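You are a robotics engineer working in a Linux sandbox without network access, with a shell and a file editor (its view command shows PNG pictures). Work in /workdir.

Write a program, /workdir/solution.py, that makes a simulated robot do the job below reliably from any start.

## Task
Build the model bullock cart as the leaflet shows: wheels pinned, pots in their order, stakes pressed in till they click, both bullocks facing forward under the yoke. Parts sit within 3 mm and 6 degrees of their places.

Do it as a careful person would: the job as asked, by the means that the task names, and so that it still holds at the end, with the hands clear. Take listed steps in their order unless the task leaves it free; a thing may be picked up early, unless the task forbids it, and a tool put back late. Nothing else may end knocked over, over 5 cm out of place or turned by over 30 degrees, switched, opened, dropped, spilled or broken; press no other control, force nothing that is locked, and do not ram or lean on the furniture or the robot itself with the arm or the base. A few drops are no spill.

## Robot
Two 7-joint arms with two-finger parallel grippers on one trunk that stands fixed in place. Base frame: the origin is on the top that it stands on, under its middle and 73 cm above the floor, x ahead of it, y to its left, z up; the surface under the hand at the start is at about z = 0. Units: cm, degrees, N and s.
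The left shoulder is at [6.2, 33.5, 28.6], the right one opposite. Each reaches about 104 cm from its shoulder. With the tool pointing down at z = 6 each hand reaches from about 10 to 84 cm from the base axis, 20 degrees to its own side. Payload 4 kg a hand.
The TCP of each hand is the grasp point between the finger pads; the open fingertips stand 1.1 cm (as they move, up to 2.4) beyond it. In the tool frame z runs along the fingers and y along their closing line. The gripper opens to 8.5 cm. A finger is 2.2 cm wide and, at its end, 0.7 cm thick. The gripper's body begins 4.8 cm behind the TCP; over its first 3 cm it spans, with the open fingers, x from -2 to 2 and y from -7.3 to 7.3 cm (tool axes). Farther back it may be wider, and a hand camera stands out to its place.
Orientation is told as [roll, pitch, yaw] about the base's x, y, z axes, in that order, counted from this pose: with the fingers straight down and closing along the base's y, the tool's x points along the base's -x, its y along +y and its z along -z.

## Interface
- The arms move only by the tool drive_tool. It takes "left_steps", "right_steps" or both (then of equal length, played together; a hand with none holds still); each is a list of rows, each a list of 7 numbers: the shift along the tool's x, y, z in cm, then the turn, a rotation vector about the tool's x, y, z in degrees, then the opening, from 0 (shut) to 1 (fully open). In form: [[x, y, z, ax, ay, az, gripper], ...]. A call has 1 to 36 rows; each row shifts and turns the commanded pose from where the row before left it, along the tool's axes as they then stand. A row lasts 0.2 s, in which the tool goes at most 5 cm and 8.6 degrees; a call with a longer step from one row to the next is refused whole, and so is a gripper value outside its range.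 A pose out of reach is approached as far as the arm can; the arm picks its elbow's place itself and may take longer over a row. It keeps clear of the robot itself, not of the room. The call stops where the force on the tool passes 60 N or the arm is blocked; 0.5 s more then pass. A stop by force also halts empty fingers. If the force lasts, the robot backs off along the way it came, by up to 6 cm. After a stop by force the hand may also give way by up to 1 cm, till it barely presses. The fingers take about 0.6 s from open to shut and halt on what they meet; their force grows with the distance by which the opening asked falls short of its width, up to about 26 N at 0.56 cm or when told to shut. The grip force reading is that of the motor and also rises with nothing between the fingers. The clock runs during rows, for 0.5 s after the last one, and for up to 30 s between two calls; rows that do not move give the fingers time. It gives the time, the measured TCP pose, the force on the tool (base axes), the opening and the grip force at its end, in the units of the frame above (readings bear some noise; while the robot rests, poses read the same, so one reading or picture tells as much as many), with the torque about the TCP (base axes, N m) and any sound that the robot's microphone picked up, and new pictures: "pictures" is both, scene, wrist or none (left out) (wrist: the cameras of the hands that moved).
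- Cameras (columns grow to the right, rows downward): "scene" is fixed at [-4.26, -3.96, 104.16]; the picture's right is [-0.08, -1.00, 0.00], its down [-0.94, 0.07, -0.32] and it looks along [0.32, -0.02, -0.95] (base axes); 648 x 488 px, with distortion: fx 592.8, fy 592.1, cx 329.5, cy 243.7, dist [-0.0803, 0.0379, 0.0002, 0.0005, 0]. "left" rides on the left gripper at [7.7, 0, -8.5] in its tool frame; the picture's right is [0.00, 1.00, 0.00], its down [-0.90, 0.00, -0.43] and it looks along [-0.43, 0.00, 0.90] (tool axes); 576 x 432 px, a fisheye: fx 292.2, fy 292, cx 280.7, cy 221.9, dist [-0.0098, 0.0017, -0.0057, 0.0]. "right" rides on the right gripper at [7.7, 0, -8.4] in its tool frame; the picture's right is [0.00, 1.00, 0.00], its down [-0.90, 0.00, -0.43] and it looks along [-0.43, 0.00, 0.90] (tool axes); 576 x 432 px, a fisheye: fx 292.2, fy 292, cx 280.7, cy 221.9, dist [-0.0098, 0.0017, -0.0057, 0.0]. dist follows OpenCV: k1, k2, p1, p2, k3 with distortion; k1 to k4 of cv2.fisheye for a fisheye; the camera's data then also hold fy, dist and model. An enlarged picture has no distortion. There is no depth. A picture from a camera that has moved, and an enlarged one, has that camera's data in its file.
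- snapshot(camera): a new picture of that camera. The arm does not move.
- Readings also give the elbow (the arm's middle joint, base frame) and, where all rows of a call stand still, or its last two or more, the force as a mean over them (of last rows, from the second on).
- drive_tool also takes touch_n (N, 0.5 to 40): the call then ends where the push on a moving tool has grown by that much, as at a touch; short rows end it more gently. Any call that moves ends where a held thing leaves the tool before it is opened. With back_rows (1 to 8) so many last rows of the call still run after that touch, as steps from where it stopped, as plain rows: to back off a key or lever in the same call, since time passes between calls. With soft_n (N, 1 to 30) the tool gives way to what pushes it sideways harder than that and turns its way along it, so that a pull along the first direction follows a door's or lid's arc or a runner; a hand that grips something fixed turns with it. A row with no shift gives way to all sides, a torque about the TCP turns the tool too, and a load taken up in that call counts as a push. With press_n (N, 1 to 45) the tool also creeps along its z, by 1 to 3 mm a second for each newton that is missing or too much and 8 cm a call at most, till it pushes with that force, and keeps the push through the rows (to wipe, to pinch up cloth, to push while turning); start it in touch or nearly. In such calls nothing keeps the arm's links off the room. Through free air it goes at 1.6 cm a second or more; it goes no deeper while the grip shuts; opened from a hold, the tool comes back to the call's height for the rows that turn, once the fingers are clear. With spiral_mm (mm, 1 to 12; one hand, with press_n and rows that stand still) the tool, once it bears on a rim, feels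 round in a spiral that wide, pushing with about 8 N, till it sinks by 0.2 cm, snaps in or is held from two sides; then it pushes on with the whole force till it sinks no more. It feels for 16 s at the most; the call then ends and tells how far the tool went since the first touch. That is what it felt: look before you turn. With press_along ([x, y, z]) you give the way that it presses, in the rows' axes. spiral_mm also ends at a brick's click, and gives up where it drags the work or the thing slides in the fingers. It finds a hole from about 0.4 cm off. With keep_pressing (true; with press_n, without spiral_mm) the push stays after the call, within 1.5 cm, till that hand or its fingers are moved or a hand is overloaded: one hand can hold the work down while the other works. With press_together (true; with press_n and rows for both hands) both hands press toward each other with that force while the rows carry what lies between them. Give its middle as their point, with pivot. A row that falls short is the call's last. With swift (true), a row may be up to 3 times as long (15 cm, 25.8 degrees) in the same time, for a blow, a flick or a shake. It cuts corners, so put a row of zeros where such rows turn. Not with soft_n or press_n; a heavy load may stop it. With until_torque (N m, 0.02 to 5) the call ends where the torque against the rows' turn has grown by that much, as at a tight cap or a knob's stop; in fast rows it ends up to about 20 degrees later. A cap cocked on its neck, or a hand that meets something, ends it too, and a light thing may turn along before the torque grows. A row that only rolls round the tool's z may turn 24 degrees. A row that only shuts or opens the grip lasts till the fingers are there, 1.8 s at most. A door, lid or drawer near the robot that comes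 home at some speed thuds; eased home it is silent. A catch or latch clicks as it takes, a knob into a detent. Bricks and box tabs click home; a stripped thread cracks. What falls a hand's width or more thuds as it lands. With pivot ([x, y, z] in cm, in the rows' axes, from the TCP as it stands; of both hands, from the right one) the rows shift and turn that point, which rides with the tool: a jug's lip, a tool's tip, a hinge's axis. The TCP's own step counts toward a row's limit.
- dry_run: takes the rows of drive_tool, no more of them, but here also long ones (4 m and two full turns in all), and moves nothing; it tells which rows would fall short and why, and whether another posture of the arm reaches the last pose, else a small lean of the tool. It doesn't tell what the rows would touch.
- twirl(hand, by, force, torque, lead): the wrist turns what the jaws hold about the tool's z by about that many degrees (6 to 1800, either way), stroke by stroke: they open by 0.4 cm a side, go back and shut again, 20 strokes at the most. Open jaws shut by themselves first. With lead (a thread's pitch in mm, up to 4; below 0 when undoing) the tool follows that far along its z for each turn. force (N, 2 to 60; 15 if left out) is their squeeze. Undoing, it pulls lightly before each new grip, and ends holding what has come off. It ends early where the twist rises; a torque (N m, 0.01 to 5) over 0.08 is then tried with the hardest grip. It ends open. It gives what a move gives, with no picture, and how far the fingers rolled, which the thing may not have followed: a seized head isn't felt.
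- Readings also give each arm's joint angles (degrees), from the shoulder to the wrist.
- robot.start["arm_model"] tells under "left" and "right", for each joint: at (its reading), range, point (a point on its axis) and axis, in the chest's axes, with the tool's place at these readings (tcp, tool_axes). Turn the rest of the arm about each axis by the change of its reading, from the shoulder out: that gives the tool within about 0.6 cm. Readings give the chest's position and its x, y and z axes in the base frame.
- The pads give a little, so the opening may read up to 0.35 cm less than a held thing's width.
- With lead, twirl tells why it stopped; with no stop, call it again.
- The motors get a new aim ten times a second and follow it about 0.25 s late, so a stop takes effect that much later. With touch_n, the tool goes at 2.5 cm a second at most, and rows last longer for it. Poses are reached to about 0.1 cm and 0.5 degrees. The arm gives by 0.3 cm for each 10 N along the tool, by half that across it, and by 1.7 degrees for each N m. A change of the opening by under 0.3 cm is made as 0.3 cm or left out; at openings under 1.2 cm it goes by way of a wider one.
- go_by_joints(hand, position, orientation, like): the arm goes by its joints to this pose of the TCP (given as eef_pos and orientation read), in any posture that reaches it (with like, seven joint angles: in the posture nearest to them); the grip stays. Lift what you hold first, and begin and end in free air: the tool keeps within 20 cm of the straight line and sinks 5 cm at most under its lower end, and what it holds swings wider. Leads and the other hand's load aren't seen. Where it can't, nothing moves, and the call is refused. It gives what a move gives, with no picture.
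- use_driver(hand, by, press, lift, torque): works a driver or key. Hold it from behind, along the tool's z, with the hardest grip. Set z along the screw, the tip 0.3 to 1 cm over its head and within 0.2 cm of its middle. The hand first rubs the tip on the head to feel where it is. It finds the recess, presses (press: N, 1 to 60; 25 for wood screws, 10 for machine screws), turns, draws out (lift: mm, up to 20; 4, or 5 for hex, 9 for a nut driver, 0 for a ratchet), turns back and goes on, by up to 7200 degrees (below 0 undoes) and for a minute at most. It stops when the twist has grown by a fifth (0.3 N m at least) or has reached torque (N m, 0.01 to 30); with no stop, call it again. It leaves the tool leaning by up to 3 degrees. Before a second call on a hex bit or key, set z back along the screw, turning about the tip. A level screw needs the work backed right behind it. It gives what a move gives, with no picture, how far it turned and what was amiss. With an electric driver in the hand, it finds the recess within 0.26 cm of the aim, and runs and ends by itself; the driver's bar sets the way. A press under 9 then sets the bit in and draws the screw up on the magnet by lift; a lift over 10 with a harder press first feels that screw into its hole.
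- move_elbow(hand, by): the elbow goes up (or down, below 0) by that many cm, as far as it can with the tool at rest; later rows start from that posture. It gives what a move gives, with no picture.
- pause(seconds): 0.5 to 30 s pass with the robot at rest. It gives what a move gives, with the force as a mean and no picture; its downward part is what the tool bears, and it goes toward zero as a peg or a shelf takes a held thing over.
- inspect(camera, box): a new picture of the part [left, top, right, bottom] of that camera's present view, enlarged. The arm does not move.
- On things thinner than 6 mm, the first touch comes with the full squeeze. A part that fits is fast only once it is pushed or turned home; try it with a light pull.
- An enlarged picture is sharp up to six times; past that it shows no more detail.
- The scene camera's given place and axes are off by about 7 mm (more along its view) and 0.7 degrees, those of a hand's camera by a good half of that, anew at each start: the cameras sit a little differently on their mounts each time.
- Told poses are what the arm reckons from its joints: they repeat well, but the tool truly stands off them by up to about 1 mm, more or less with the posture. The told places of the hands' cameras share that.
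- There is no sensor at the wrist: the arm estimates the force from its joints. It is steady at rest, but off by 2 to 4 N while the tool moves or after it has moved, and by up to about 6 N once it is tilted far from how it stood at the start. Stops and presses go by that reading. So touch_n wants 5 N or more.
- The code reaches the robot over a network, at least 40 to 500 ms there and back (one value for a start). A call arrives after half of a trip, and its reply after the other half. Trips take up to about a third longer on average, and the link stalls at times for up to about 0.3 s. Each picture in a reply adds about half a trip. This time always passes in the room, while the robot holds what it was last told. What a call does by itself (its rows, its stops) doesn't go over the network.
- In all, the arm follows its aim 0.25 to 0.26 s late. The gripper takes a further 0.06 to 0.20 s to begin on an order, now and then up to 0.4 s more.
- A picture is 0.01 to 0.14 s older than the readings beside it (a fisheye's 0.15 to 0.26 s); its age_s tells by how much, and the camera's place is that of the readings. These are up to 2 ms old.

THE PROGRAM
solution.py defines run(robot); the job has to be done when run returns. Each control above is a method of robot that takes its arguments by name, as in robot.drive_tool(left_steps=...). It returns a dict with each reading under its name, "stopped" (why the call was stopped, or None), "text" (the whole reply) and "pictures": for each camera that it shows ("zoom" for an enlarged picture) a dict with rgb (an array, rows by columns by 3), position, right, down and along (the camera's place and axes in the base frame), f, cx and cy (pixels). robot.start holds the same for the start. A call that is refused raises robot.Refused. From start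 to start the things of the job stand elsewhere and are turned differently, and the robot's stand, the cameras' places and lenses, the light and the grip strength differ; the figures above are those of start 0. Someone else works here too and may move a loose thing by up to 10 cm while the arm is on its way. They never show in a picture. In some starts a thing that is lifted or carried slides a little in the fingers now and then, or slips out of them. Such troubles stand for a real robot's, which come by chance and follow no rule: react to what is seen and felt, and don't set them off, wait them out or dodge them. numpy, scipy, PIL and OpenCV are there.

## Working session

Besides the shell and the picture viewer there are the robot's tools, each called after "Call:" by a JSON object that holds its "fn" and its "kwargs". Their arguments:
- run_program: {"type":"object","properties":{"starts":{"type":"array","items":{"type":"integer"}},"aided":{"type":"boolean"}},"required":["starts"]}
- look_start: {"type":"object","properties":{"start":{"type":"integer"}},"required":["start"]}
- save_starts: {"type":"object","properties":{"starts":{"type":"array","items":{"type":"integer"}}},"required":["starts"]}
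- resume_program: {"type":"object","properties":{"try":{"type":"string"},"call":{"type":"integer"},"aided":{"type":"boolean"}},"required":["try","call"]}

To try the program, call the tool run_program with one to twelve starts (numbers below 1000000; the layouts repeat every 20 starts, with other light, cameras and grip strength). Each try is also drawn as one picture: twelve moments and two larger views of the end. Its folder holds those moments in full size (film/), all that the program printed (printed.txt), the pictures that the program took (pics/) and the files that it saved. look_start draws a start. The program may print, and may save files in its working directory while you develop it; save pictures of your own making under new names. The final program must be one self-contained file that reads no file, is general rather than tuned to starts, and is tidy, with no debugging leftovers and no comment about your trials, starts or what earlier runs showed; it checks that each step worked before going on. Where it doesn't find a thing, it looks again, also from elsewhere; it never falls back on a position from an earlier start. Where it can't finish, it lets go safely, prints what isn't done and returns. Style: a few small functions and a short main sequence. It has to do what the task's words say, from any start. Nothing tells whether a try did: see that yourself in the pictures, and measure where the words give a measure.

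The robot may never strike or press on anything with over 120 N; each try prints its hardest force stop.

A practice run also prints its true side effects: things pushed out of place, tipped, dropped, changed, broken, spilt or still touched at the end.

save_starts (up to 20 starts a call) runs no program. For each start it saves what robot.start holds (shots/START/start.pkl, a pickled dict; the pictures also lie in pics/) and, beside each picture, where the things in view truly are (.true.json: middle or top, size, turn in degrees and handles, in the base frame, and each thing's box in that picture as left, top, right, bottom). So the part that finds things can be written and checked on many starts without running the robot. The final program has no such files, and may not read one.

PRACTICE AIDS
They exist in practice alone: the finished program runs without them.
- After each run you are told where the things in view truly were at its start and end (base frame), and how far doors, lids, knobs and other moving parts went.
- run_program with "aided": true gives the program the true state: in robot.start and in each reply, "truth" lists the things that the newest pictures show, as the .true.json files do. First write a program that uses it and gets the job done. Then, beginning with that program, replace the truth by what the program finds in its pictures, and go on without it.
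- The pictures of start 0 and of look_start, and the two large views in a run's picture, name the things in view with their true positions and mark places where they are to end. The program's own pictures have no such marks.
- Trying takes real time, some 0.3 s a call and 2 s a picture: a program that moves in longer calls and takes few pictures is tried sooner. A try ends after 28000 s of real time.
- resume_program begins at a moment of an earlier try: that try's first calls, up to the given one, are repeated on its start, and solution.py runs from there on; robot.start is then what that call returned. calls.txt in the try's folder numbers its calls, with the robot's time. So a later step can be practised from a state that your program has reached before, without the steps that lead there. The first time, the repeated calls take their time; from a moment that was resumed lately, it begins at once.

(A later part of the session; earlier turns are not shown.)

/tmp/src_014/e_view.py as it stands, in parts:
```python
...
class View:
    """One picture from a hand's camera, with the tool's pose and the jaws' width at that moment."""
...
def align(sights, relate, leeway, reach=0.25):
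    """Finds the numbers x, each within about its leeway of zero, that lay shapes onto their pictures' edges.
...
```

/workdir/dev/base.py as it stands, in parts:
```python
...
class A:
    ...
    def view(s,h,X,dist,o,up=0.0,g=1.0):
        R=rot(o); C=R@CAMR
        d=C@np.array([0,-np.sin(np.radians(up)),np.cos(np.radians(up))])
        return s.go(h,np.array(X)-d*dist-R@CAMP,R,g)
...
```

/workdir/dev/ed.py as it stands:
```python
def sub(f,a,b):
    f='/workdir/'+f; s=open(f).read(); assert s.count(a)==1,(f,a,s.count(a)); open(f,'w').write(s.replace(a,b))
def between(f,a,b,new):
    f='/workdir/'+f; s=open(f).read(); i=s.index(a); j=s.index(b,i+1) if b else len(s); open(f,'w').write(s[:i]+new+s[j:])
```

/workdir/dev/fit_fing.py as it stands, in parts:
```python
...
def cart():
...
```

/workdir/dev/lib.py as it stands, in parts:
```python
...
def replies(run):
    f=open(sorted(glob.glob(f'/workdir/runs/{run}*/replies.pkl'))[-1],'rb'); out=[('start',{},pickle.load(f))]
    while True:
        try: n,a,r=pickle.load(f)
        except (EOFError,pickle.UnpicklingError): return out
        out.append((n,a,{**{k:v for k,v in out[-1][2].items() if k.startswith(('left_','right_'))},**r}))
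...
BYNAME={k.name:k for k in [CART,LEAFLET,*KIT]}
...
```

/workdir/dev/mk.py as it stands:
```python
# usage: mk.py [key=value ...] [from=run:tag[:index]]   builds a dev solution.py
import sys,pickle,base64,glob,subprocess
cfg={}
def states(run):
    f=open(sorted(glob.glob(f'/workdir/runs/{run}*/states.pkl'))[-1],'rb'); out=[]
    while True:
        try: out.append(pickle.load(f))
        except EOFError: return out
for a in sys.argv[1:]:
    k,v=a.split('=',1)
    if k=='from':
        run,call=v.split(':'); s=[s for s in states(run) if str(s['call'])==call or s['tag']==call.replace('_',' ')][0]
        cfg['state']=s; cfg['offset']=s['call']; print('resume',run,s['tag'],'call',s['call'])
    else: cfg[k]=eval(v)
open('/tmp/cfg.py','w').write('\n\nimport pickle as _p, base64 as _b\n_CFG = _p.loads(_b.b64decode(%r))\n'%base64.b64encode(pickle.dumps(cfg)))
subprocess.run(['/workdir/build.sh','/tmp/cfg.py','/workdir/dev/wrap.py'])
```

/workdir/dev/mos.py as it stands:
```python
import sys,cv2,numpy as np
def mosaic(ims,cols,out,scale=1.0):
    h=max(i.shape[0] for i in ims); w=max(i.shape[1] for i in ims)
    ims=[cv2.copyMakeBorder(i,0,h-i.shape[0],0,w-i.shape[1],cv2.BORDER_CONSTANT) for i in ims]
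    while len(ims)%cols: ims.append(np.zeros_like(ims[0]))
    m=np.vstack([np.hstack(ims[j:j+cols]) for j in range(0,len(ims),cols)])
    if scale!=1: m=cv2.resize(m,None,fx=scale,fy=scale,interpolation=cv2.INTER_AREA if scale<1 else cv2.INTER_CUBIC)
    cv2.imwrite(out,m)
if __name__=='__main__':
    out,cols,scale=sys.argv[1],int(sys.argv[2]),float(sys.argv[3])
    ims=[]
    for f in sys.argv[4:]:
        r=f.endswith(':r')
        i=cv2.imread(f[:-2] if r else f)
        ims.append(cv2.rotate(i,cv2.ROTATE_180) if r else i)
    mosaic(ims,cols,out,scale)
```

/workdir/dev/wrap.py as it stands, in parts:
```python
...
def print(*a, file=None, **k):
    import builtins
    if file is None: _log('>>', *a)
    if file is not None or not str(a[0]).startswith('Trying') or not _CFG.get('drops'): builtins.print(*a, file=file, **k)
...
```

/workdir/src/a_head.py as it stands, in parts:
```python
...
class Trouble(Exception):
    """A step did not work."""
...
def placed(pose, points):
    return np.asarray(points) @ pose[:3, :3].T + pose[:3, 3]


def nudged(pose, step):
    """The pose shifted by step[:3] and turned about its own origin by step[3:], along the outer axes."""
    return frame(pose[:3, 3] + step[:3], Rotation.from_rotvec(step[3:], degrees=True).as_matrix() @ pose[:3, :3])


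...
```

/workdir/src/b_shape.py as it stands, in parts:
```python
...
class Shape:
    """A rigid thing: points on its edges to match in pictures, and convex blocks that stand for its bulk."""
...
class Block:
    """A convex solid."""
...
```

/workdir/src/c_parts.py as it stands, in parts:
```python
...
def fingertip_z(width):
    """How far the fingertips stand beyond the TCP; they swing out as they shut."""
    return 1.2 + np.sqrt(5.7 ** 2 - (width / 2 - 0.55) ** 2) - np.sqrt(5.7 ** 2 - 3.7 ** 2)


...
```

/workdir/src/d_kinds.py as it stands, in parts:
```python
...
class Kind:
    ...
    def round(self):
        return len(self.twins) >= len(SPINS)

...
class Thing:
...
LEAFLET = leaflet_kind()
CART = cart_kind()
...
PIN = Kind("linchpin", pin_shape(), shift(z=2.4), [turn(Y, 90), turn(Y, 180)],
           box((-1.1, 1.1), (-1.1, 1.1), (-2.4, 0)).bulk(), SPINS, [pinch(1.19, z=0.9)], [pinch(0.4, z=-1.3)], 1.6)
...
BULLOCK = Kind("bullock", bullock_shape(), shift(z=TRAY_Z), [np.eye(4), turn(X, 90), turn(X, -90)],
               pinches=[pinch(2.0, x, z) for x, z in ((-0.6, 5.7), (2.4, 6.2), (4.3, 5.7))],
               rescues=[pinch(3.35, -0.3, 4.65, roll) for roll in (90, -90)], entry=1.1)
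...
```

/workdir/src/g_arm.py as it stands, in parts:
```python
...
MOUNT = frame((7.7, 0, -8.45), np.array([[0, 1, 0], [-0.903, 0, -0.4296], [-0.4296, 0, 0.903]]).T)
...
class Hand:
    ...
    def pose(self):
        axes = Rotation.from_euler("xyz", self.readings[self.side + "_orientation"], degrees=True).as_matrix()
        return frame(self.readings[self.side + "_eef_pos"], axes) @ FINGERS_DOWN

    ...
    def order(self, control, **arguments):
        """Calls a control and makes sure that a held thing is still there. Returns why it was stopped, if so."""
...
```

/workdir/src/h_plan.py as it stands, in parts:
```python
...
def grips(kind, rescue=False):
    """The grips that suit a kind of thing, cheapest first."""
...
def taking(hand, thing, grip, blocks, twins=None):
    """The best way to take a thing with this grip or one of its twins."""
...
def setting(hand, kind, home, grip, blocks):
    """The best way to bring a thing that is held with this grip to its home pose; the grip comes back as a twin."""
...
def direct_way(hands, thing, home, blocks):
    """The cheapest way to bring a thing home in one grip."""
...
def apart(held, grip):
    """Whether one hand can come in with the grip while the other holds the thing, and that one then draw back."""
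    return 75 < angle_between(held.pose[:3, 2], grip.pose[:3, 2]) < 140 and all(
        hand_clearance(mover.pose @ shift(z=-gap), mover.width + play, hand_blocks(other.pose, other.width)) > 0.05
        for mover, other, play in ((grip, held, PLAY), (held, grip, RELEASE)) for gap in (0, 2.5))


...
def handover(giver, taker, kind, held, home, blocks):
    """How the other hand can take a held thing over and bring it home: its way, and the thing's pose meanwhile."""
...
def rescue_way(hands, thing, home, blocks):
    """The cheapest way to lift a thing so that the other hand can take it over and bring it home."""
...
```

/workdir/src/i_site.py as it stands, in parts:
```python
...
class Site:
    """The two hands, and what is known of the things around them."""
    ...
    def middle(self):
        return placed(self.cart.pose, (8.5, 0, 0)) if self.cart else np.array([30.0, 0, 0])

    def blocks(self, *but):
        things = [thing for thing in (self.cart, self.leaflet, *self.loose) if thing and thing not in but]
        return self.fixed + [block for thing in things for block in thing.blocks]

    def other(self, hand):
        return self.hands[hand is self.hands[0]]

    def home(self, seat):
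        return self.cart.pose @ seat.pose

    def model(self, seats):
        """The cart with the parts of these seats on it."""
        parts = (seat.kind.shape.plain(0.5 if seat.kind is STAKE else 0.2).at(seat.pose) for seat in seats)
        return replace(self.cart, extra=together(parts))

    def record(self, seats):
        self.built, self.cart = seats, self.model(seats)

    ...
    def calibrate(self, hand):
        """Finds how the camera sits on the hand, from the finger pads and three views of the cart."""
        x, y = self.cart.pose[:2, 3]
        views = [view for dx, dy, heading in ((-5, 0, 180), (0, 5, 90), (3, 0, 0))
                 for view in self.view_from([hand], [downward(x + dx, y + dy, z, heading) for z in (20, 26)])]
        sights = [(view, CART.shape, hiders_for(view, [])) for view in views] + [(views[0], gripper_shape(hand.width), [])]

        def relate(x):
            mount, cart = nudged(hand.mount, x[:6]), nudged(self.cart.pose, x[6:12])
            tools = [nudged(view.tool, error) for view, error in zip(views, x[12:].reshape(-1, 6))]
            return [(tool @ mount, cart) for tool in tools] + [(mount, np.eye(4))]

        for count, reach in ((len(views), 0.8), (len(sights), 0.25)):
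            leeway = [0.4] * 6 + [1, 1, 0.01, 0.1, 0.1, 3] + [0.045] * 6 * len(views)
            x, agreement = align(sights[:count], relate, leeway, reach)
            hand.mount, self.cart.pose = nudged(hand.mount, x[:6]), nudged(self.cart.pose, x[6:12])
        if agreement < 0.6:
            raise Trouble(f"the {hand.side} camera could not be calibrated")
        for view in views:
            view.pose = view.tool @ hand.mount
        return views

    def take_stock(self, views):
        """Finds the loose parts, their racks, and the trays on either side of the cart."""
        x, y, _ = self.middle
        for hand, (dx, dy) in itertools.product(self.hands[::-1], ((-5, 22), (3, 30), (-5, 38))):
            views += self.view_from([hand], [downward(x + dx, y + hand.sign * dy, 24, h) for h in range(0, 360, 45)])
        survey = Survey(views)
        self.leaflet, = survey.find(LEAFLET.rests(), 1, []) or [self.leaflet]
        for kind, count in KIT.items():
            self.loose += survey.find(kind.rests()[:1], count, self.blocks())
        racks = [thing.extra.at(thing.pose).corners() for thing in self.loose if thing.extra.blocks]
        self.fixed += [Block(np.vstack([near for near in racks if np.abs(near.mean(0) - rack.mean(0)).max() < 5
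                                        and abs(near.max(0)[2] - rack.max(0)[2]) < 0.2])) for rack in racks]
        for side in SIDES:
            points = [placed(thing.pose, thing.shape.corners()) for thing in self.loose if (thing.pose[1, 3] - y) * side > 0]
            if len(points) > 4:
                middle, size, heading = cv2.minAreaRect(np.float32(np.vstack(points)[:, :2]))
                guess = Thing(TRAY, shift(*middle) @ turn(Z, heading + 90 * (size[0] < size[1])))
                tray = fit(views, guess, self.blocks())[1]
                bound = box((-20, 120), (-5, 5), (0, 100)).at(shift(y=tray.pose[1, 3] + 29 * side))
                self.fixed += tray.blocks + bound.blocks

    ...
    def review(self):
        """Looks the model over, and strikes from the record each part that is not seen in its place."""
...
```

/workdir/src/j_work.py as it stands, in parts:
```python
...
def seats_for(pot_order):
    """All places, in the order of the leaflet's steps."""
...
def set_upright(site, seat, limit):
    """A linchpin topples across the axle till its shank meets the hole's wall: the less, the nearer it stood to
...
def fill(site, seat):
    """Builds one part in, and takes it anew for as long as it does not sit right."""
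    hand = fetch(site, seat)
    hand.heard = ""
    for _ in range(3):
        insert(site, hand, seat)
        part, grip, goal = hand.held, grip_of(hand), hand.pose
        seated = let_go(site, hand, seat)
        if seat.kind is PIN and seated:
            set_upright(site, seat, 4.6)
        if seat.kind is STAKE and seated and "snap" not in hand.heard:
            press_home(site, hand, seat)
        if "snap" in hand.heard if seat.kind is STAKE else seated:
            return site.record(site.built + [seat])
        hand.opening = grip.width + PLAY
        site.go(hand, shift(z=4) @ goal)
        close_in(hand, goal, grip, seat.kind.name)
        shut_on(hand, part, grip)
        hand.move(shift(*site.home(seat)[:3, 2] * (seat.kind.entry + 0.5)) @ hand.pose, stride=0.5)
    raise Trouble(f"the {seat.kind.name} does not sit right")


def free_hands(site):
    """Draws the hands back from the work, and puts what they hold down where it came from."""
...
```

```bash
cd /workdir; cat > /tmp/e.py <<'EOF'
exec(open('/workdir/dev/ed.py').read())
between('src/i_site.py','        for count, reach in ((len(views), 0.8)','    def take_stock(','''        leeway, guess = [0.4] * 6 + [1, 1, 0.01, 0.1, 0.1, 3] + [0.045] * 6 * len(views), self.cart.pose
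        for widest in (1.2, 2.0, 0.8, 1.6, 3.0):
            hand.mount = MOUNT
            for count, reach in ((len(views), widest), (len(views), 0.6), (len(sights), 0.25)):
                x, agreement = align(sights[:count], relate, leeway, reach)
                hand.mount, self.cart.pose = nudged(hand.mount, x[:6]), nudged(self.cart.pose, x[6:12])
            if agreement > 0.75 and np.abs(x[12:]).max() < 0.15:
                return [View(view.picture, view.tool, hand.mount, view.width, view.tint) for view in views]
            if agreement < 0.5:
                self.cart.pose = guess
        raise Trouble(f"the {hand.side} camera could not be calibrated")

''')
sub('src/j_work.py','set_upright(site, seat, 4.6)','set_upright(site, seat, 4.8)')
EOF
python3 /tmp/e.py; cat >> dev/lib.py <<'EOF'
class Rb: pass
def load_state(run,tag):
    f=open(sorted(glob.glob(f'/workdir/runs/{run}*/states.pkl'))[-1],'rb')
    while True:
        s=pickle.load(f)
        if s['tag']==tag or s['call']==tag: return s
def site_at(run,tag):
    s=load_state(run,tag); rb=Rb(); rb.start=pickle.load(open(sorted(glob.glob(f'/workdir/runs/{run}*/replies.pkl'))[-1],'rb')); rb.start['arm_model']=s['arm_model']; site=Site(rb)
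    site.cart=Thing(CART,s['cart']); site.leaflet=Thing(LEAFLET,s['leaflet']); site.fixed=[Block(c) for c in s['fixed']]
    site.loose=[Thing(BYNAME[n],p,BYNAME[n].rack if r else Shape()) for n,p,r in s['loose']]
    for h in site.hands: h.border=site.middle[1]
    seats=seats_for(('orange','purple','teal')); site.record([seats[i] for i in s['built']])
    return site,seats
EOF
cat > /tmp/b1.py <<'EOF'
exec(open('/workdir/dev/lib.py').read())
for run in ('018_start13','018_start9'):
  site,seats=site_at(run,'fill 15'); print(run,site.cart.pose[:3,3])
  B=[t for t in site.loose if t.kind is BULLOCK]; print([b.pose[:3,3] for b in B])
  for g in grips(BULLOCK):
    row=[taking(h,b,g,site.blocks(b)).price-g.price for h in site.hands for b in B]+[setting(h,BULLOCK,site.home(s),g,site.blocks()).price for h in site.hands for s in seats[15:17]]
    tip=placed(g.pose,(0,0,fingertip_z(2)))
    if min(row)<np.inf and abs(g.price*100-round(g.price*100))<9 and (min(row[:4])<np.inf or min(row[4:])<np.inf): print('tip',tip[[0,2]],'z',g.pose[[0,2],2],'cam%+.0f'%np.sign(g.pose[0,0]),'p%.2f'%g.price,np.array(row))
EOF
python3 /tmp/b1.py | awk 'NR<=2 || NR%3==0' | cut -c1-130 | head -70
```

```text
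018_start13 [30.44 -5.63 -0.01]
[array([ 23.19, -36.98,   0.6 ]), array([ 23.32, -42.18,   0.6 ])]
tip [-0.6  4.7] z [ 0. -1.] cam-1 p0.00 [ inf  inf  inf  inf 1.02 0.96 0.64 0.31]
tip [-0.86  4.73] z [-0.26 -0.97] cam-1 p0.06 [ inf  inf 1.62 1.04 1.32 1.52  inf 0.51]
tip [-0.6  5. ] z [ 0. -1.] cam-1 p0.18 [ inf  inf  inf  inf 1.17 1.26 0.74 0.6 ]
tip [-0.78  5.02] z [-0.26 -0.97] cam-1 p0.24 [ inf  inf 1.55 1.02 1.33 1.67  inf 0.66]
tip [-1.1   4.83] z [-0.5  -0.87] cam-1 p0.25 [ inf  inf 1.83 1.62 2.36  inf  inf 1.29]
tip [-1.1  4.7] z [ 0. -1.] cam-1 p0.30 [ inf  inf  inf  inf 1.01 1.1  0.54 0.46]
tip [-0.6   5.25] z [ 0. -1.] cam-1 p0.33 [ inf  inf  inf  inf 1.02 0.97 0.56 0.31]
tip [-0.82  4.6 ] z [ 0.26 -0.97] cam-1 p0.36 [ inf  inf  inf  inf 2.88 3.21 2.25 2.69]
tip [-1.34  4.86] z [-0.26 -0.97] cam+1 p0.36 [ inf  inf 0.78 0.33 0.53 0.98  inf 0.78]
tip [0.14 4.86] z [ 0.26 -0.97] cam+1 p0.36 [ inf  inf  inf  inf 0.19 0.63 0.66 0.98]
tip [-0.72  5.27] z [-0.26 -0.97] cam+1 p0.39 [ inf  inf 0.46 0.21 0.56 0.87  inf 0.62]
tip [-0.95  5.09] z [-0.5  -0.87] cam+1 p0.43 [ inf  inf 0.74 0.73 1.55  inf  inf 1.11]
tip [-1.1  5. ] z [ 0. -1.] cam+1 p0.48 [ inf  inf  inf  inf 0.15 0.36 0.69 0.55]
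tip [-0.9   4.89] z [ 0.26 -0.97] cam-1 p0.54 [ inf  inf  inf  inf 2.88 3.21 2.25 2.69]
tip [-1.26  5.15] z [-0.26 -0.97] cam+1 p0.54 [ inf  inf 0.69 0.29 0.53 0.99  inf 0.77]
tip [0.06 5.15] z [ 0.26 -0.97] cam+1 p0.54 [ inf  inf  inf  inf 0.48 0.63 0.95 0.98]
tip [-1.53  5.08] z [-0.5  -0.87] cam+1 p0.55 [ inf  inf 0.74 0.73 1.51  inf  inf 1.12]
tip [-0.83  5.31] z [-0.5  -0.87] cam+1 p0.58 [ inf  inf 0.74 0.73 1.42  inf  inf 1.24]
tip [-1.1   5.25] z [ 0. -1.] cam+1 p0.63 [ inf  inf  inf  inf 0.15 0.36 0.66 0.55]
tip [-0.97  5.14] z [ 0.26 -0.97] cam-1 p0.69 [ inf  inf  inf  inf 2.88 3.06 2.25 2.54]
tip [-1.2   5.39] z [-0.26 -0.97] cam+1 p0.69 [ inf  inf 0.62 0.26 0.69 0.99  inf 0.77]
tip [-0.    5.39] z [ 0.26 -0.97] cam+1 p0.69 [ inf  inf  inf  inf 0.33 0.63 0.8  0.98]
tip [-0.52  4.84] z [-0.5  -0.87] cam-1 p0.73 [ inf  inf 1.83 1.62 2.41  inf  inf 1.14]
tip [-0.52  4.84] z [-0.5  -0.87] cam+1 p0.73 [ inf  inf 0.74 0.73 1.45  inf  inf 0.98]
tip [2.14 5.23] z [-0.26 -0.97] cam-1 p0.76 [ inf  inf 1.24 1.02  inf  inf  inf  inf]
tip [-1.66  5.35] z [-0.71 -0.71] cam-1 p0.86 [ inf  inf  inf  inf  inf  inf  inf 2.56]
tip [-1.26  5.56] z [-0.5  -0.87] cam-1 p0.88 [ inf  inf 1.83 1.62 2.35  inf  inf 1.38]
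tip [2.4 5.5] z [ 0. -1.] cam-1 p0.88 [ inf  inf  inf  inf 1.23 1.22 1.45 0.46]
tip [2.58 5.52] z [ 0.26 -0.97] cam-1 p0.94 [ inf  inf  inf  inf 1.   0.89 0.34 0.34]
tip [2.58 5.52] z [ 0.26 -0.97] cam+1 p0.94 [ inf  inf  inf  inf 0.19 0.48 0.62 0.8 ]
tip [1.9 5.2] z [ 0. -1.] cam-1 p1.00 [ inf  inf  inf  inf 0.93 1.2  1.08 0.46]
tip [2.4  5.75] z [ 0. -1.] cam+1 p1.03 [ inf  inf  inf  inf 0.26 0.51 1.4  0.56]
tip [2.18 5.1 ] z [ 0.26 -0.97] cam-1 p1.06 [ inf  inf  inf  inf 1.29 1.18 0.63 0.63]
tip [1.66 5.36] z [-0.26 -0.97] cam+1 p1.06 [ inf  inf 0.19 0.18 0.68 1.02  inf 0.6 ]
tip [2.52 5.77] z [ 0.26 -0.97] cam-1 p1.09 [ inf  inf  inf  inf 1.15 0.74 0.48 0.19]
tip [2.52 5.77] z [ 0.26 -0.97] cam+1 p1.09 [ inf  inf  inf  inf 0.19 0.48 0.62 0.8 ]
tip [1.9 5.5] z [ 0. -1.] cam-1 p1.18 [ inf  inf  inf  inf 0.93 1.2  1.   0.46]
tip [-1.27  5.74] z [-0.71 -0.71] cam+1 p1.19 [ inf  inf 1.67 1.65  inf  inf  inf 2.31]
tip [2.7  5.39] z [-0.26 -0.97] cam-1 p1.24 [ inf  inf 1.25 1.02  inf  inf  inf  inf]
tip [2.7  5.39] z [-0.26 -0.97] cam+1 p1.24 [ inf  inf 0.19 0.18  inf  inf  inf  inf]
tip [1.47 5.58] z [-0.5  -0.87] cam-1 p1.25 [ inf  inf 1.84 1.64  inf  inf  inf 1.22]
tip [1.9  5.75] z [ 0. -1.] cam-1 p1.33 [ inf  inf  inf  inf 1.07 1.06 1.07 0.31]
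tip [3.   5.89] z [ 0.26 -0.97] cam-1 p1.39 [ inf  inf  inf  inf 1.3  1.19 0.63 0.64]
tip [1.8  5.89] z [-0.26 -0.97] cam-1 p1.39 [ inf  inf 1.24 1.01 1.48 1.71  inf 0.53]
tip [2.03 5.64] z [ 0.26 -0.97] cam+1 p1.39 [ inf  inf  inf  inf 0.33 0.63 0.77 0.96]
tip [1.62 5.84] z [-0.5  -0.87] cam+1 p1.43 [ inf  inf 0.74 0.73  inf  inf  inf 1.15]
tip [1.34 5.85] z [-0.71 -0.71] cam+1 p1.56 [ inf  inf  inf  inf  inf  inf  inf 2.19]
tip [1.74 6.06] z [-0.5  -0.87] cam-1 p1.58 [ inf  inf 1.84 1.64  inf  inf  inf 1.04]
tip [4.3  5.25] z [ 0. -1.] cam-1 p1.73 [ inf  inf  inf 1.87  inf  inf  inf  inf]
tip [1.55 6.06] z [-0.71 -0.71] cam+1 p1.74 [ inf  inf  inf  inf  inf  inf  inf 2.47]
tip [4.8 5. ] z [ 0. -1.] cam-1 p1.88 [ inf  inf  inf 1.97  inf  inf  inf  inf]
tip [1.73 6.24] z [-0.71 -0.71] cam+1 p1.89 [ inf  inf  inf  inf  inf  inf  inf 2.36]
tip [4.67 5.14] z [-0.26 -0.97] cam-1 p2.09 [ inf  inf 1.71 1.17  inf  inf  inf  inf]
tip [3.64 5.56] z [-0.5  -0.87] cam-1 p2.28 [ inf  inf 2.36 1.87  inf  inf  inf  inf]
tip [3.98 5.38] z [-0.71 -0.71] cam-1 p2.29 [ inf  inf 3.32 3.    inf  inf  inf  inf]
tip [3.45 5.56] z [-0.71 -0.71] cam+1 p2.44 [ inf  inf  inf 2.23  inf  inf  inf  inf]
tip [3.63 5.74] z [-0.71 -0.71] cam+1 p2.59 [ inf  inf 2.22 1.91  inf  inf  inf  inf]
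[array([ 18.41, -38.13,   0.6 ]), array([ 18.45, -43.36,   0.6 ])]
tip [-0.34  4.73] z [ 0.26 -0.97] cam-1 p0.06 [ inf  inf  inf  inf 2.86 3.13 1.95 2.4 ]
tip [-0.34  4.73] z [ 0.26 -0.97] cam+1 p0.06 [ inf  inf  inf  inf 0.18 0.18 0.55 0.46]
tip [-0.42  5.02] z [ 0.26 -0.97] cam-1 p0.24 [ inf  inf  inf  inf 2.71 2.99 1.81 2.25]
tip [-0.42  5.02] z [ 0.26 -0.97] cam+1 p0.24 [ inf  inf  inf  inf 0.18 0.18 0.55 0.46]
tip [-0.1  4.7] z [ 0. -1.] cam-1 p0.30 [ inf  inf  inf  inf 0.99 0.89 1.38 0.03]
tip [-0.1  4.7] z [ 0. -1.] cam+1 p0.30 [ inf  inf  inf  inf 0.03 0.08 1.57 0.17]
tip [0.14 4.86] z [ 0.26 -0.97] cam-1 p0.36 [ inf  inf  inf  inf 2.57 2.7  1.66 1.96]
tip [-1.34  4.86] z [-0.26 -0.97] cam-1 p0.36 [ inf  inf  inf  inf 1.46 1.42  inf 0.25]
tip [-0.82  4.6 ] z [ 0.26 -0.97] cam+1 p0.36 [ inf  inf  inf  inf 0.18 0.18 0.56 0.47]
tip [-0.72  5.27] z [-0.26 -0.97] cam-1 p0.39 [ inf  inf  inf  inf 1.79 1.9   inf 0.69]
```

```bash
cd /workdir; sed -i 's/return 75 < angle_between(held.pose/return 40 < angle_between(held.pose/' src/h_plan.py; cat > /tmp/b2.py <<'EOF'
exec(open('/workdir/dev/lib.py').read())
for run in ('018_start13','018_start9'):
  site,seats=site_at(run,'fill 15')
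  for b in [t for t in site.loose if t.kind is BULLOCK]:
    t=time.time(); d=direct_way(site.hands,b,site.home(seats[15]),site.blocks(b)); w=rescue_way(site.hands,b,site.home(seats[15]),site.blocks(b))
    print(run,'direct',d.price,'rescue',w.price,'%.1fs'%(time.time()-t))
    if w.hand:
        w2,pl=handover(w.hand,site.other(w.hand),BULLOCK,w.grip,site.home(seats[15]),site.blocks(b))
        for x in (w,w2): print('  ',x.hand.side,'%.2f'%x.price,placed(x.grip.pose,(0,0,fingertip_z(2))),x.grip.pose[:3,2],x.grip.pose[:3,0],'tool',(pl@x.grip.pose)[:3,3],(pl@x.grip.pose)[:3,2])
EOF
python3 /tmp/b2.py
```

```text
018_start13 direct inf rescue 3.53178901027077 11.7s
   right 3.53 [ 3.64 -0.    5.56] [-0.5  -0.   -0.87] [ 0.87  0.   -0.5 ] tool [32.   -3.86 25.34] [-0.    0.38 -0.92]
   left 4.02 [0.14 0.   4.86] [ 0.26  0.   -0.97] [-0.97  0.   -0.26] tool [32.    1.47 24.19] [ 0.   -0.38 -0.92]
018_start13 direct inf rescue 3.226524418295677 12.1s
   right 3.23 [ 3.64 -0.    5.56] [-0.5  -0.   -0.87] [ 0.87  0.   -0.5 ] tool [32.   -3.86 25.34] [-0.    0.38 -0.92]
   left 4.02 [0.14 0.   4.86] [ 0.26  0.   -0.97] [-0.97  0.   -0.26] tool [32.    1.47 24.19] [ 0.   -0.38 -0.92]
018_start9 direct inf rescue 3.533054981018469 8.3s
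   right 3.53 [ 3.64 -0.    5.56] [-0.5  -0.   -0.87] [ 0.87  0.   -0.5 ] tool [32.   -3.86 25.34] [-0.    0.38 -0.92]
   left 4.36 [-0.34  0.    4.73] [ 0.26  0.   -0.97] [-0.97  0.   -0.26] tool [32.    1.93 24.  ] [ 0.   -0.38 -0.92]
018_start9 direct inf rescue 3.280915817926411 12.0s
   right 3.28 [ 3.64 -0.    5.56] [-0.5  -0.   -0.87] [ 0.87  0.   -0.5 ] tool [32.   -3.86 25.34] [-0.    0.38 -0.92]
   left 4.36 [-0.34  0.    4.73] [ 0.26  0.   -0.97] [-0.97  0.   -0.26] tool [32.    1.93 24.  ] [ 0.   -0.38 -0.92]
```

```bash
cd /workdir; cat > /tmp/e.py <<'EOF'
exec(open('/workdir/dev/ed.py').read())
between('src/j_work.py','def build(','def run(','''def look_over(site):
    """Checks the finished model. The clicks of the stakes may have shaken the linchpins."""
    for seat in site.built:
        if seat.kind is PIN:
            set_upright(site, seat, 5.7)
    site.review()


def build(site, seats):
    """Fills the seats in order. After a mishap it frees the hands, looks the model over and tries again."""
    mishaps = Counter()
    while True:
        seat = next((seat for seat in seats if seat not in site.built), None)
        try:
            if site.unsure:
                free_hands(site)
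                site.review()
                site.unsure = False
            elif seat:
                fill(site, seat)
                for hand in site.hands:
                    hand.mishaps.clear()
            else:
                look_over(site)
                if len(site.built) == len(seats):
                    return
                raise Trouble("a part has left its place")
        except Trouble as trouble:
            print(f"Trying again: {trouble}.")
            mishaps[seat] += 1
            if mishaps[seat] > 5:
                raise
            if site.busy and not site.unsure:
                site.busy.mishaps.append(site.busy.goal)
                site.lost_at = site.busy.pose[:3, 3]
            site.unsure = True


''')
EOF
python3 /tmp/e.py; python3 dev/mk.py from=018_start13:fill_15
```

```text
1730 solution.py
resume 018_start13 fill 15 call 559
```

Call:
{"fn": "resume_program", "kwargs": {"try": "018_start13", "call": 559, "aided": true}}

```text
start 13: the program ran to its end; ended at 1626 s after 554 calls; force stops 0; side effects: none; picture: runs/020_start13/film.png
truly, at the start (base frame, cm): cart body middle [30.0, -14.1, 4.8], turned -93.0 degrees; cart wheel middle [23.0, 9.5, 5.1], turned 2.0 degrees; brass linchpin middle [27.6, 15.1, 2.2], turned 2.0 degrees; side rail middle [26.8, -51.0, 1.1], turned 1.0 degrees; toy bullock middle [25.2, -42.2, 5.1], turned 1.0 degrees; cart wheel middle [37.0, 10.0, 5.1], turned 2.0 degrees; brass linchpin middle [32.0, 15.3, 2.2], turned 2.0 degrees; side rail middle [26.8, -46.8, 1.1], turned 1.0 degrees; toy bullock middle [25.2, -37.0, 5.1], turned 1.0 degrees; orange pot middle [42.1, -37.6, 3.1], turned 1.0 degrees; purple pot middle [42.3, -50.0, 3.1], turned 1.0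 degrees; teal pot middle [42.2, -43.8, 3.1], turned 1.0 degrees; red yoke middle [37.3, -41.3, 1.1], turned 1.0 degrees; yellow stake middle [18.5, 21.5, 3.5], turned 2.0 degrees; yellow stake middle [22.9, 21.7, 3.5], turned 2.0 degrees; yellow stake middle [27.3, 21.8, 3.5], turned 2.0 degrees
truly, at the end (base frame, cm): cart body middle [29.8, -14.1, 4.8], turned -94.0 degrees; cart wheel middle [36.1, -5.9, 6.3], turned -94.0 degrees; brass linchpin middle [37.9, -6.1, 6.8], turned 12.0 degrees; side rail middle [27.1, -5.4, 12.3], turned 87.0 degrees; toy bullock middle [25.6, -21.4, 6.1], turned -94.0 degrees; cart wheel middle [24.7, -5.2, 6.3], turned -94.0 degrees; brass linchpin middle [22.8, -5.1, 6.8], turned -32.0 degrees; side rail middle [33.5, -5.8, 12.3], turned 87.0 degrees; toy bullock middle [33.2, -21.8, 6.1], turned -94.0 degrees; orange pot middle [30.7, -1.1, 10.2], turned 57.0 degrees; purple pot middle [30.5, -5.6, 10.2], turned 87.0 degrees; teal pot middle [30.1, -10.3, 10.2], turned 57.0 degrees; red yoke middle [29.3, -23.8, 8.7], turned 86.0 degrees; yellow stake middle [33.2, -11.8, 10.4], turned 43.0 degrees; yellow stake middle [33.6, -5.8, 10.4], turned 13.0 degrees; yellow stake middle [33.9, 0.2, 10.4], turned 0.0 degrees
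Trying again: the bullock is not where it was.
Trying again: the bullock is not where it was.
Trying again: the bullock is not where it was.
Trying again: the right hand has no free way to [ 16.9 -55.4  19. ].
Trying again: the bullock does not go in.
```

```bash
cd /workdir; python3 dev/judge.py 020; awk '/== fill 15 /,/== fill 16 /' runs/020_start13/log.txt | grep -v "snapshot\|inspect\|handover none" | cut -c1-170 | head -70
```

```text
020_start13 555 calls 0s linch2:0.06/4 linch3:0.14/4 worst 0.22 yoke
     !! trouble 15 the bullock is not where it was call 7 ['fetch', 'grasp']
     !! trouble 15 the bullock is not where it was call 68 ['fetch', 'grasp']
     !! trouble 15 the bullock is not where it was call 141 ['fetch', 'pass_over', 'grasp']
     !! trouble 15 the right hand has no free way to [ 16.9 -55.4  19. ] call 217 ['fetch', 'choose', 'seek', 'views_of']
     !! trouble 15 the bullock does not go in call 357 ['insert']
== fill 15 bullock [14.1 -3.8  1.5] call 0
  direct_way none 3.2s
  direct_way none 3.1s
  handover 4.56 l w2.00 [32.  0. 17.] 1.4s
  rescue_way 3.23 r w2.00 10.2s
   #1 r 1r  [33.88  0.8  19.36] [  0.    0.  -92.6] F [-0.9  1.4 -0.6] w 3.31 
   #2 r 19r  [ 28.12 -42.05  14.49] [   0.   -29.9 -179.3] F [0.  2.5 0.5] w 3.31 
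   #3 r 1r  [ 28.21 -42.14  13.35] [   0.   -30.  -179.3] F [-1.   0.9  1.5] w 3.31 
  fit bullock mark 0.67 at [ 23.38 -42.25   0.6 ] step [ 0.06 -0.06 -0.    0.01 -0.1  -0.1 ]
  fit bullock mark 0.68 at [ 23.38 -42.25   0.6 ] step [ 0.06 -0.06 -0.    0.01 -0.1  -0.1 ]
   #5 r 1r  [ 28.28 -42.21  10.36] [   0.   -30.1 -179.3] F [-1.7  0.   1.5] w 3.31 
   #6 r 4r {'touch_n': 9} [ 28.35 -42.18   8.38] [   0.   -30.  -179.3] F [-1.5  0.5  0.8] w 3.31 
  fit bullock mark 0.09 at [ 23.39 -42.31   0.6 ] step [ 0.01 -0.06  0.    0.    0.1   0.46]
  fit bullock mark 0.09 at [ 23.39 -42.31   0.6 ] step [ 0.01 -0.06  0.    0.    0.1   0.45]
!! trouble 15 the bullock is not where it was call 7 ['fetch', 'grasp']
>> Trying again: the bullock is not where it was.
== free call 7
   #8 r 4r  [ 30.87 -42.17  12.73] [   0.   -29.8 -179.3] F [-2.1  0.5  1.3] w 3.31 
   #9 r 1r  [ 30.8  -42.16  12.96] [   0.   -29.9 -179.3] F [-1.7  0.3  0.5] w 3.31 
   #10 r 15r  [ 28.98 -52.09  45.05] [  -0.1    0.1 -179.9] F [0.8 0.9 0.2] w 3.31 
   #11 l 1r  [28.79 24.26 44.89] [  0.1   0.2 179.9] F [-0.1 -1.4  0.1] w 8.53 
   #12 l 34r  [27.96 -7.12 24.49] [-0.1 -0.3 30.2] F [0.1 1.1 0.8] w 8.53 
   #13 l 1r  [27.94 -7.14 24.54] [ 0.1  0.3 29.8] F [ 1.1 -0.7  1.1] w 8.53 
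   #15 l 1r  [27.94 -7.12 24.56] [ 0.1  0.3 29.8] F [ 1.  -0.7  1.1] w 8.53 
   #16 l 17r  [32.97 -7.14 24.53] [ -0.2   0.1 150.2] F [0.7 0.7 0.4] w 8.53 
   #17 l 1r  [33.07 -7.09 24.48] [  0.3   0.  150.1] F [1.1 0.4 0. ] w 8.53 
   #19 l 1r  [33.06 -7.09 24.51] [  0.3   0.  150.1] F [1.  0.5 0. ] w 8.53 
   #20 l 10r  [32.99 -4.12 24.5 ] [  -0.2   -0.1 -150. ] F [ 2.1 -0.4  0. ] w 8.53 
   #21 l 1r  [33.13 -4.11 24.47] [   0.3    0.1 -150.1] F [ 1.1 -0.2  0.2] w 8.53 
   #23 l 1r  [33.13 -4.1  24.45] [   0.3    0.  -150.1] F [ 1.  -0.2  0.2] w 8.53 
   #24 l 36r  [ 28.27 -19.1   24.06] [-0.3 -2.1 61. ] F [1.2 0.5 0.6] w 8.53 
   #25 l 8r  [ 27.02 -22.1   24.47] [ 0.1 -0.2 29.8] F [0.7 0.4 0.3] w 8.53 
   #26 l 1r  [ 27.02 -22.11  24.46] [ 0.1 -0.2 30.3] F [ 0.7  1.  -0.2] w 8.53 
   #28 l 1r  [ 27.02 -22.1   24.46] [ 0.1 -0.2 30.3] F [ 0.7  0.9 -0.2] w 8.53 
   #29 l 13r  [ 28.33 -18.32  24.55] [  0.2  19.9 120. ] F [-0.2 -1.6  0.5] w 8.53 
   #30 l 1r  [ 28.32 -18.32  24.56] [  0.1  19.8 119.8] F [-0.2 -1.6  0.6] w 8.53 
   #32 l 1r  [ 28.32 -18.32  24.56] [  0.1  19.8 119.8] F [-0.2 -1.7  0.5] w 8.53 
   #33 l 14r  [ 32.25 -19.02  24.61] [   0.4    0.1 -149.5] F [-0.1 -0.3 -0.4] w 8.53 
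   #34 l 1r  [ 32.13 -19.15  24.46] [  -0.1    0.  -150.2] F [ 1.6 -0.1  0.3] w 8.53 
  fit cart mark 0.69 at [30.41 -5.58 -0.03] step [-0.03  0.05 -0.03  0.03 -0.   -0.13]
  fit wheel mark 0.30 at [24.79 -5.27  6.19] step [ 0.07 -0.02 -0.09 -0.07 -1.2   0.23]
  fit wheel mark 0.33 at [36.04 -5.89  6.21] step [-0.05  0.01 -0.06  0.07  1.18 -0.18]
  fit linchpin mark 0.31 at [22.86 -5.29  6.87] step [ 0.09 -0.14 -0.01  2.59  2.33  0.  ]
  fit linchpin mark 0.30 at [38.01 -6.06  6.87] step [-0.03 -0.04 -0.   -1.18  1.43  0.  ]
  fit orange pot mark 0.34 at [30.73 -0.99  7.66] step [ 0.06 -0.   -0.02  0.84  0.07  0.  ]
  fit purple pot mark 0.55 at [30.47 -5.54  7.65] step [ 0.07  0.05 -0.03  0.98  0.6   0.  ]
  fit teal pot mark 0.57 at [ 30.15 -10.27   7.63] step [ 0.01 -0.09 -0.04  0.15 -0.03 -0.  ]
  fit stake mark 0.16 at [27.6   0.55  8.44] step [ 0.05 -0.04 -0.03 -0.04 -0.42 -0.  ]
  fit stake mark 0.15 at [27.31 -5.41  8.43] step [ 0.1  -0.01 -0.04 -0.17 -1.08 -0.  ]
  fit stake mark 0.21 at [ 26.67 -11.36   8.45] step [-0.2   0.04 -0.02  0.33  2.88  0.  ]
  fit stake mark 0.20 at [33.87  0.22  8.48] step [-0.07 -0.    0.   -0.69  1.09  0.  ]
  fit stake mark 0.15 at [33.65 -5.71  8.43] step [ 0.05  0.06 -0.05  0.79 -0.39 -0.  ]
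  fit stake mark 0.29 at [ 33.46 -11.79   8.47] step [ 0.2  -0.04 -0.   -0.45 -2.45 -0.  ]
  fit rail mark 0.69 at [27.21 -5.45 11.73] step [-0.   -0.05 -0.05  0.02  0.02  0.45]
  fit rail mark 0.69 at [33.56 -5.76 11.74] step [-0.04  0.01 -0.04  0.01 -0.56  0.46]
== fill 15 bullock [14.1 -3.8  1.5] call 35
   #36 l 1r  [ 32.14 -19.15  24.47] [  -0.1    0.  -150.2] F [1.6 0.  0.4] w 8.53 
   #37 l 20r  [29.22 23.95 44.96] [  0.    0.1 180. ] F [ 1.2 -2.1  0.3] w 8.53 
   #38 r 1r  [ 29.   -52.08  45.02] [  -0.1    0.  -179.9] F [0.8 0.9 0.4] w 8.53 
   #39 r 23r  [ 25.76 -43.72  18.94] [ 0.1 -0.2 29.8] F [-0.2  1.2  0.4] w 8.53 
   #40 r 1r  [ 25.79 -43.74  18.99] [-0.1  0.3 30. ] F [0.3 1.1 1.1] w 8.53 
   #42 r 1r  [ 25.79 -43.74  18.99] [-0.1  0.3 29.9] F [0.3 1.1 1.1] w 8.53 
   #43 r 17r  [ 31.03 -43.61  19.03] [  0.2   0.  150.5] F [-1.9  0.7 -1.9] w 8.53 
   #44 r 1r  [ 30.94 -43.7   19.02] [ -0.3   0.1 149.9] F [-1.7  2.  -0.8] w 8.53 
   #46 r 1r  [ 30.95 -43.7   19.03] [ -0.3   0.1 149.9] F [-1.7  2.1 -0.8] w 8.53 
   #47 r 16r  [ 30.87 -40.62  19.05] [   0.2    0.1 -150. ] F [-1.1  0.3  0.6] w 8.53 
   #48 r 1r  [ 30.91 -40.65  19.  ] [  -0.3   -0.1 -150.1] F [-1.1  0.8  1.2] w 8.53 
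  find bullock 13 got [([23.3, -42.2, 0.6], [-0.0, 0.0, 1.0])] marks [0.39, 0.39, 0.38, 0.38, 0.38, 0.24, 0.24, 0.23] 6.2s
   #50 r 1r  [ 30.93 -40.65  19.  ] [  -0.3   -0.1 -150.1] F [-1.2  0.6  1.3] w 8.53 
   #51 r 27r  [ 20.34 -43.73  26.01] [-0.2  0.  29.9] F [-0.1  0.3  0.1] w 8.53 
```

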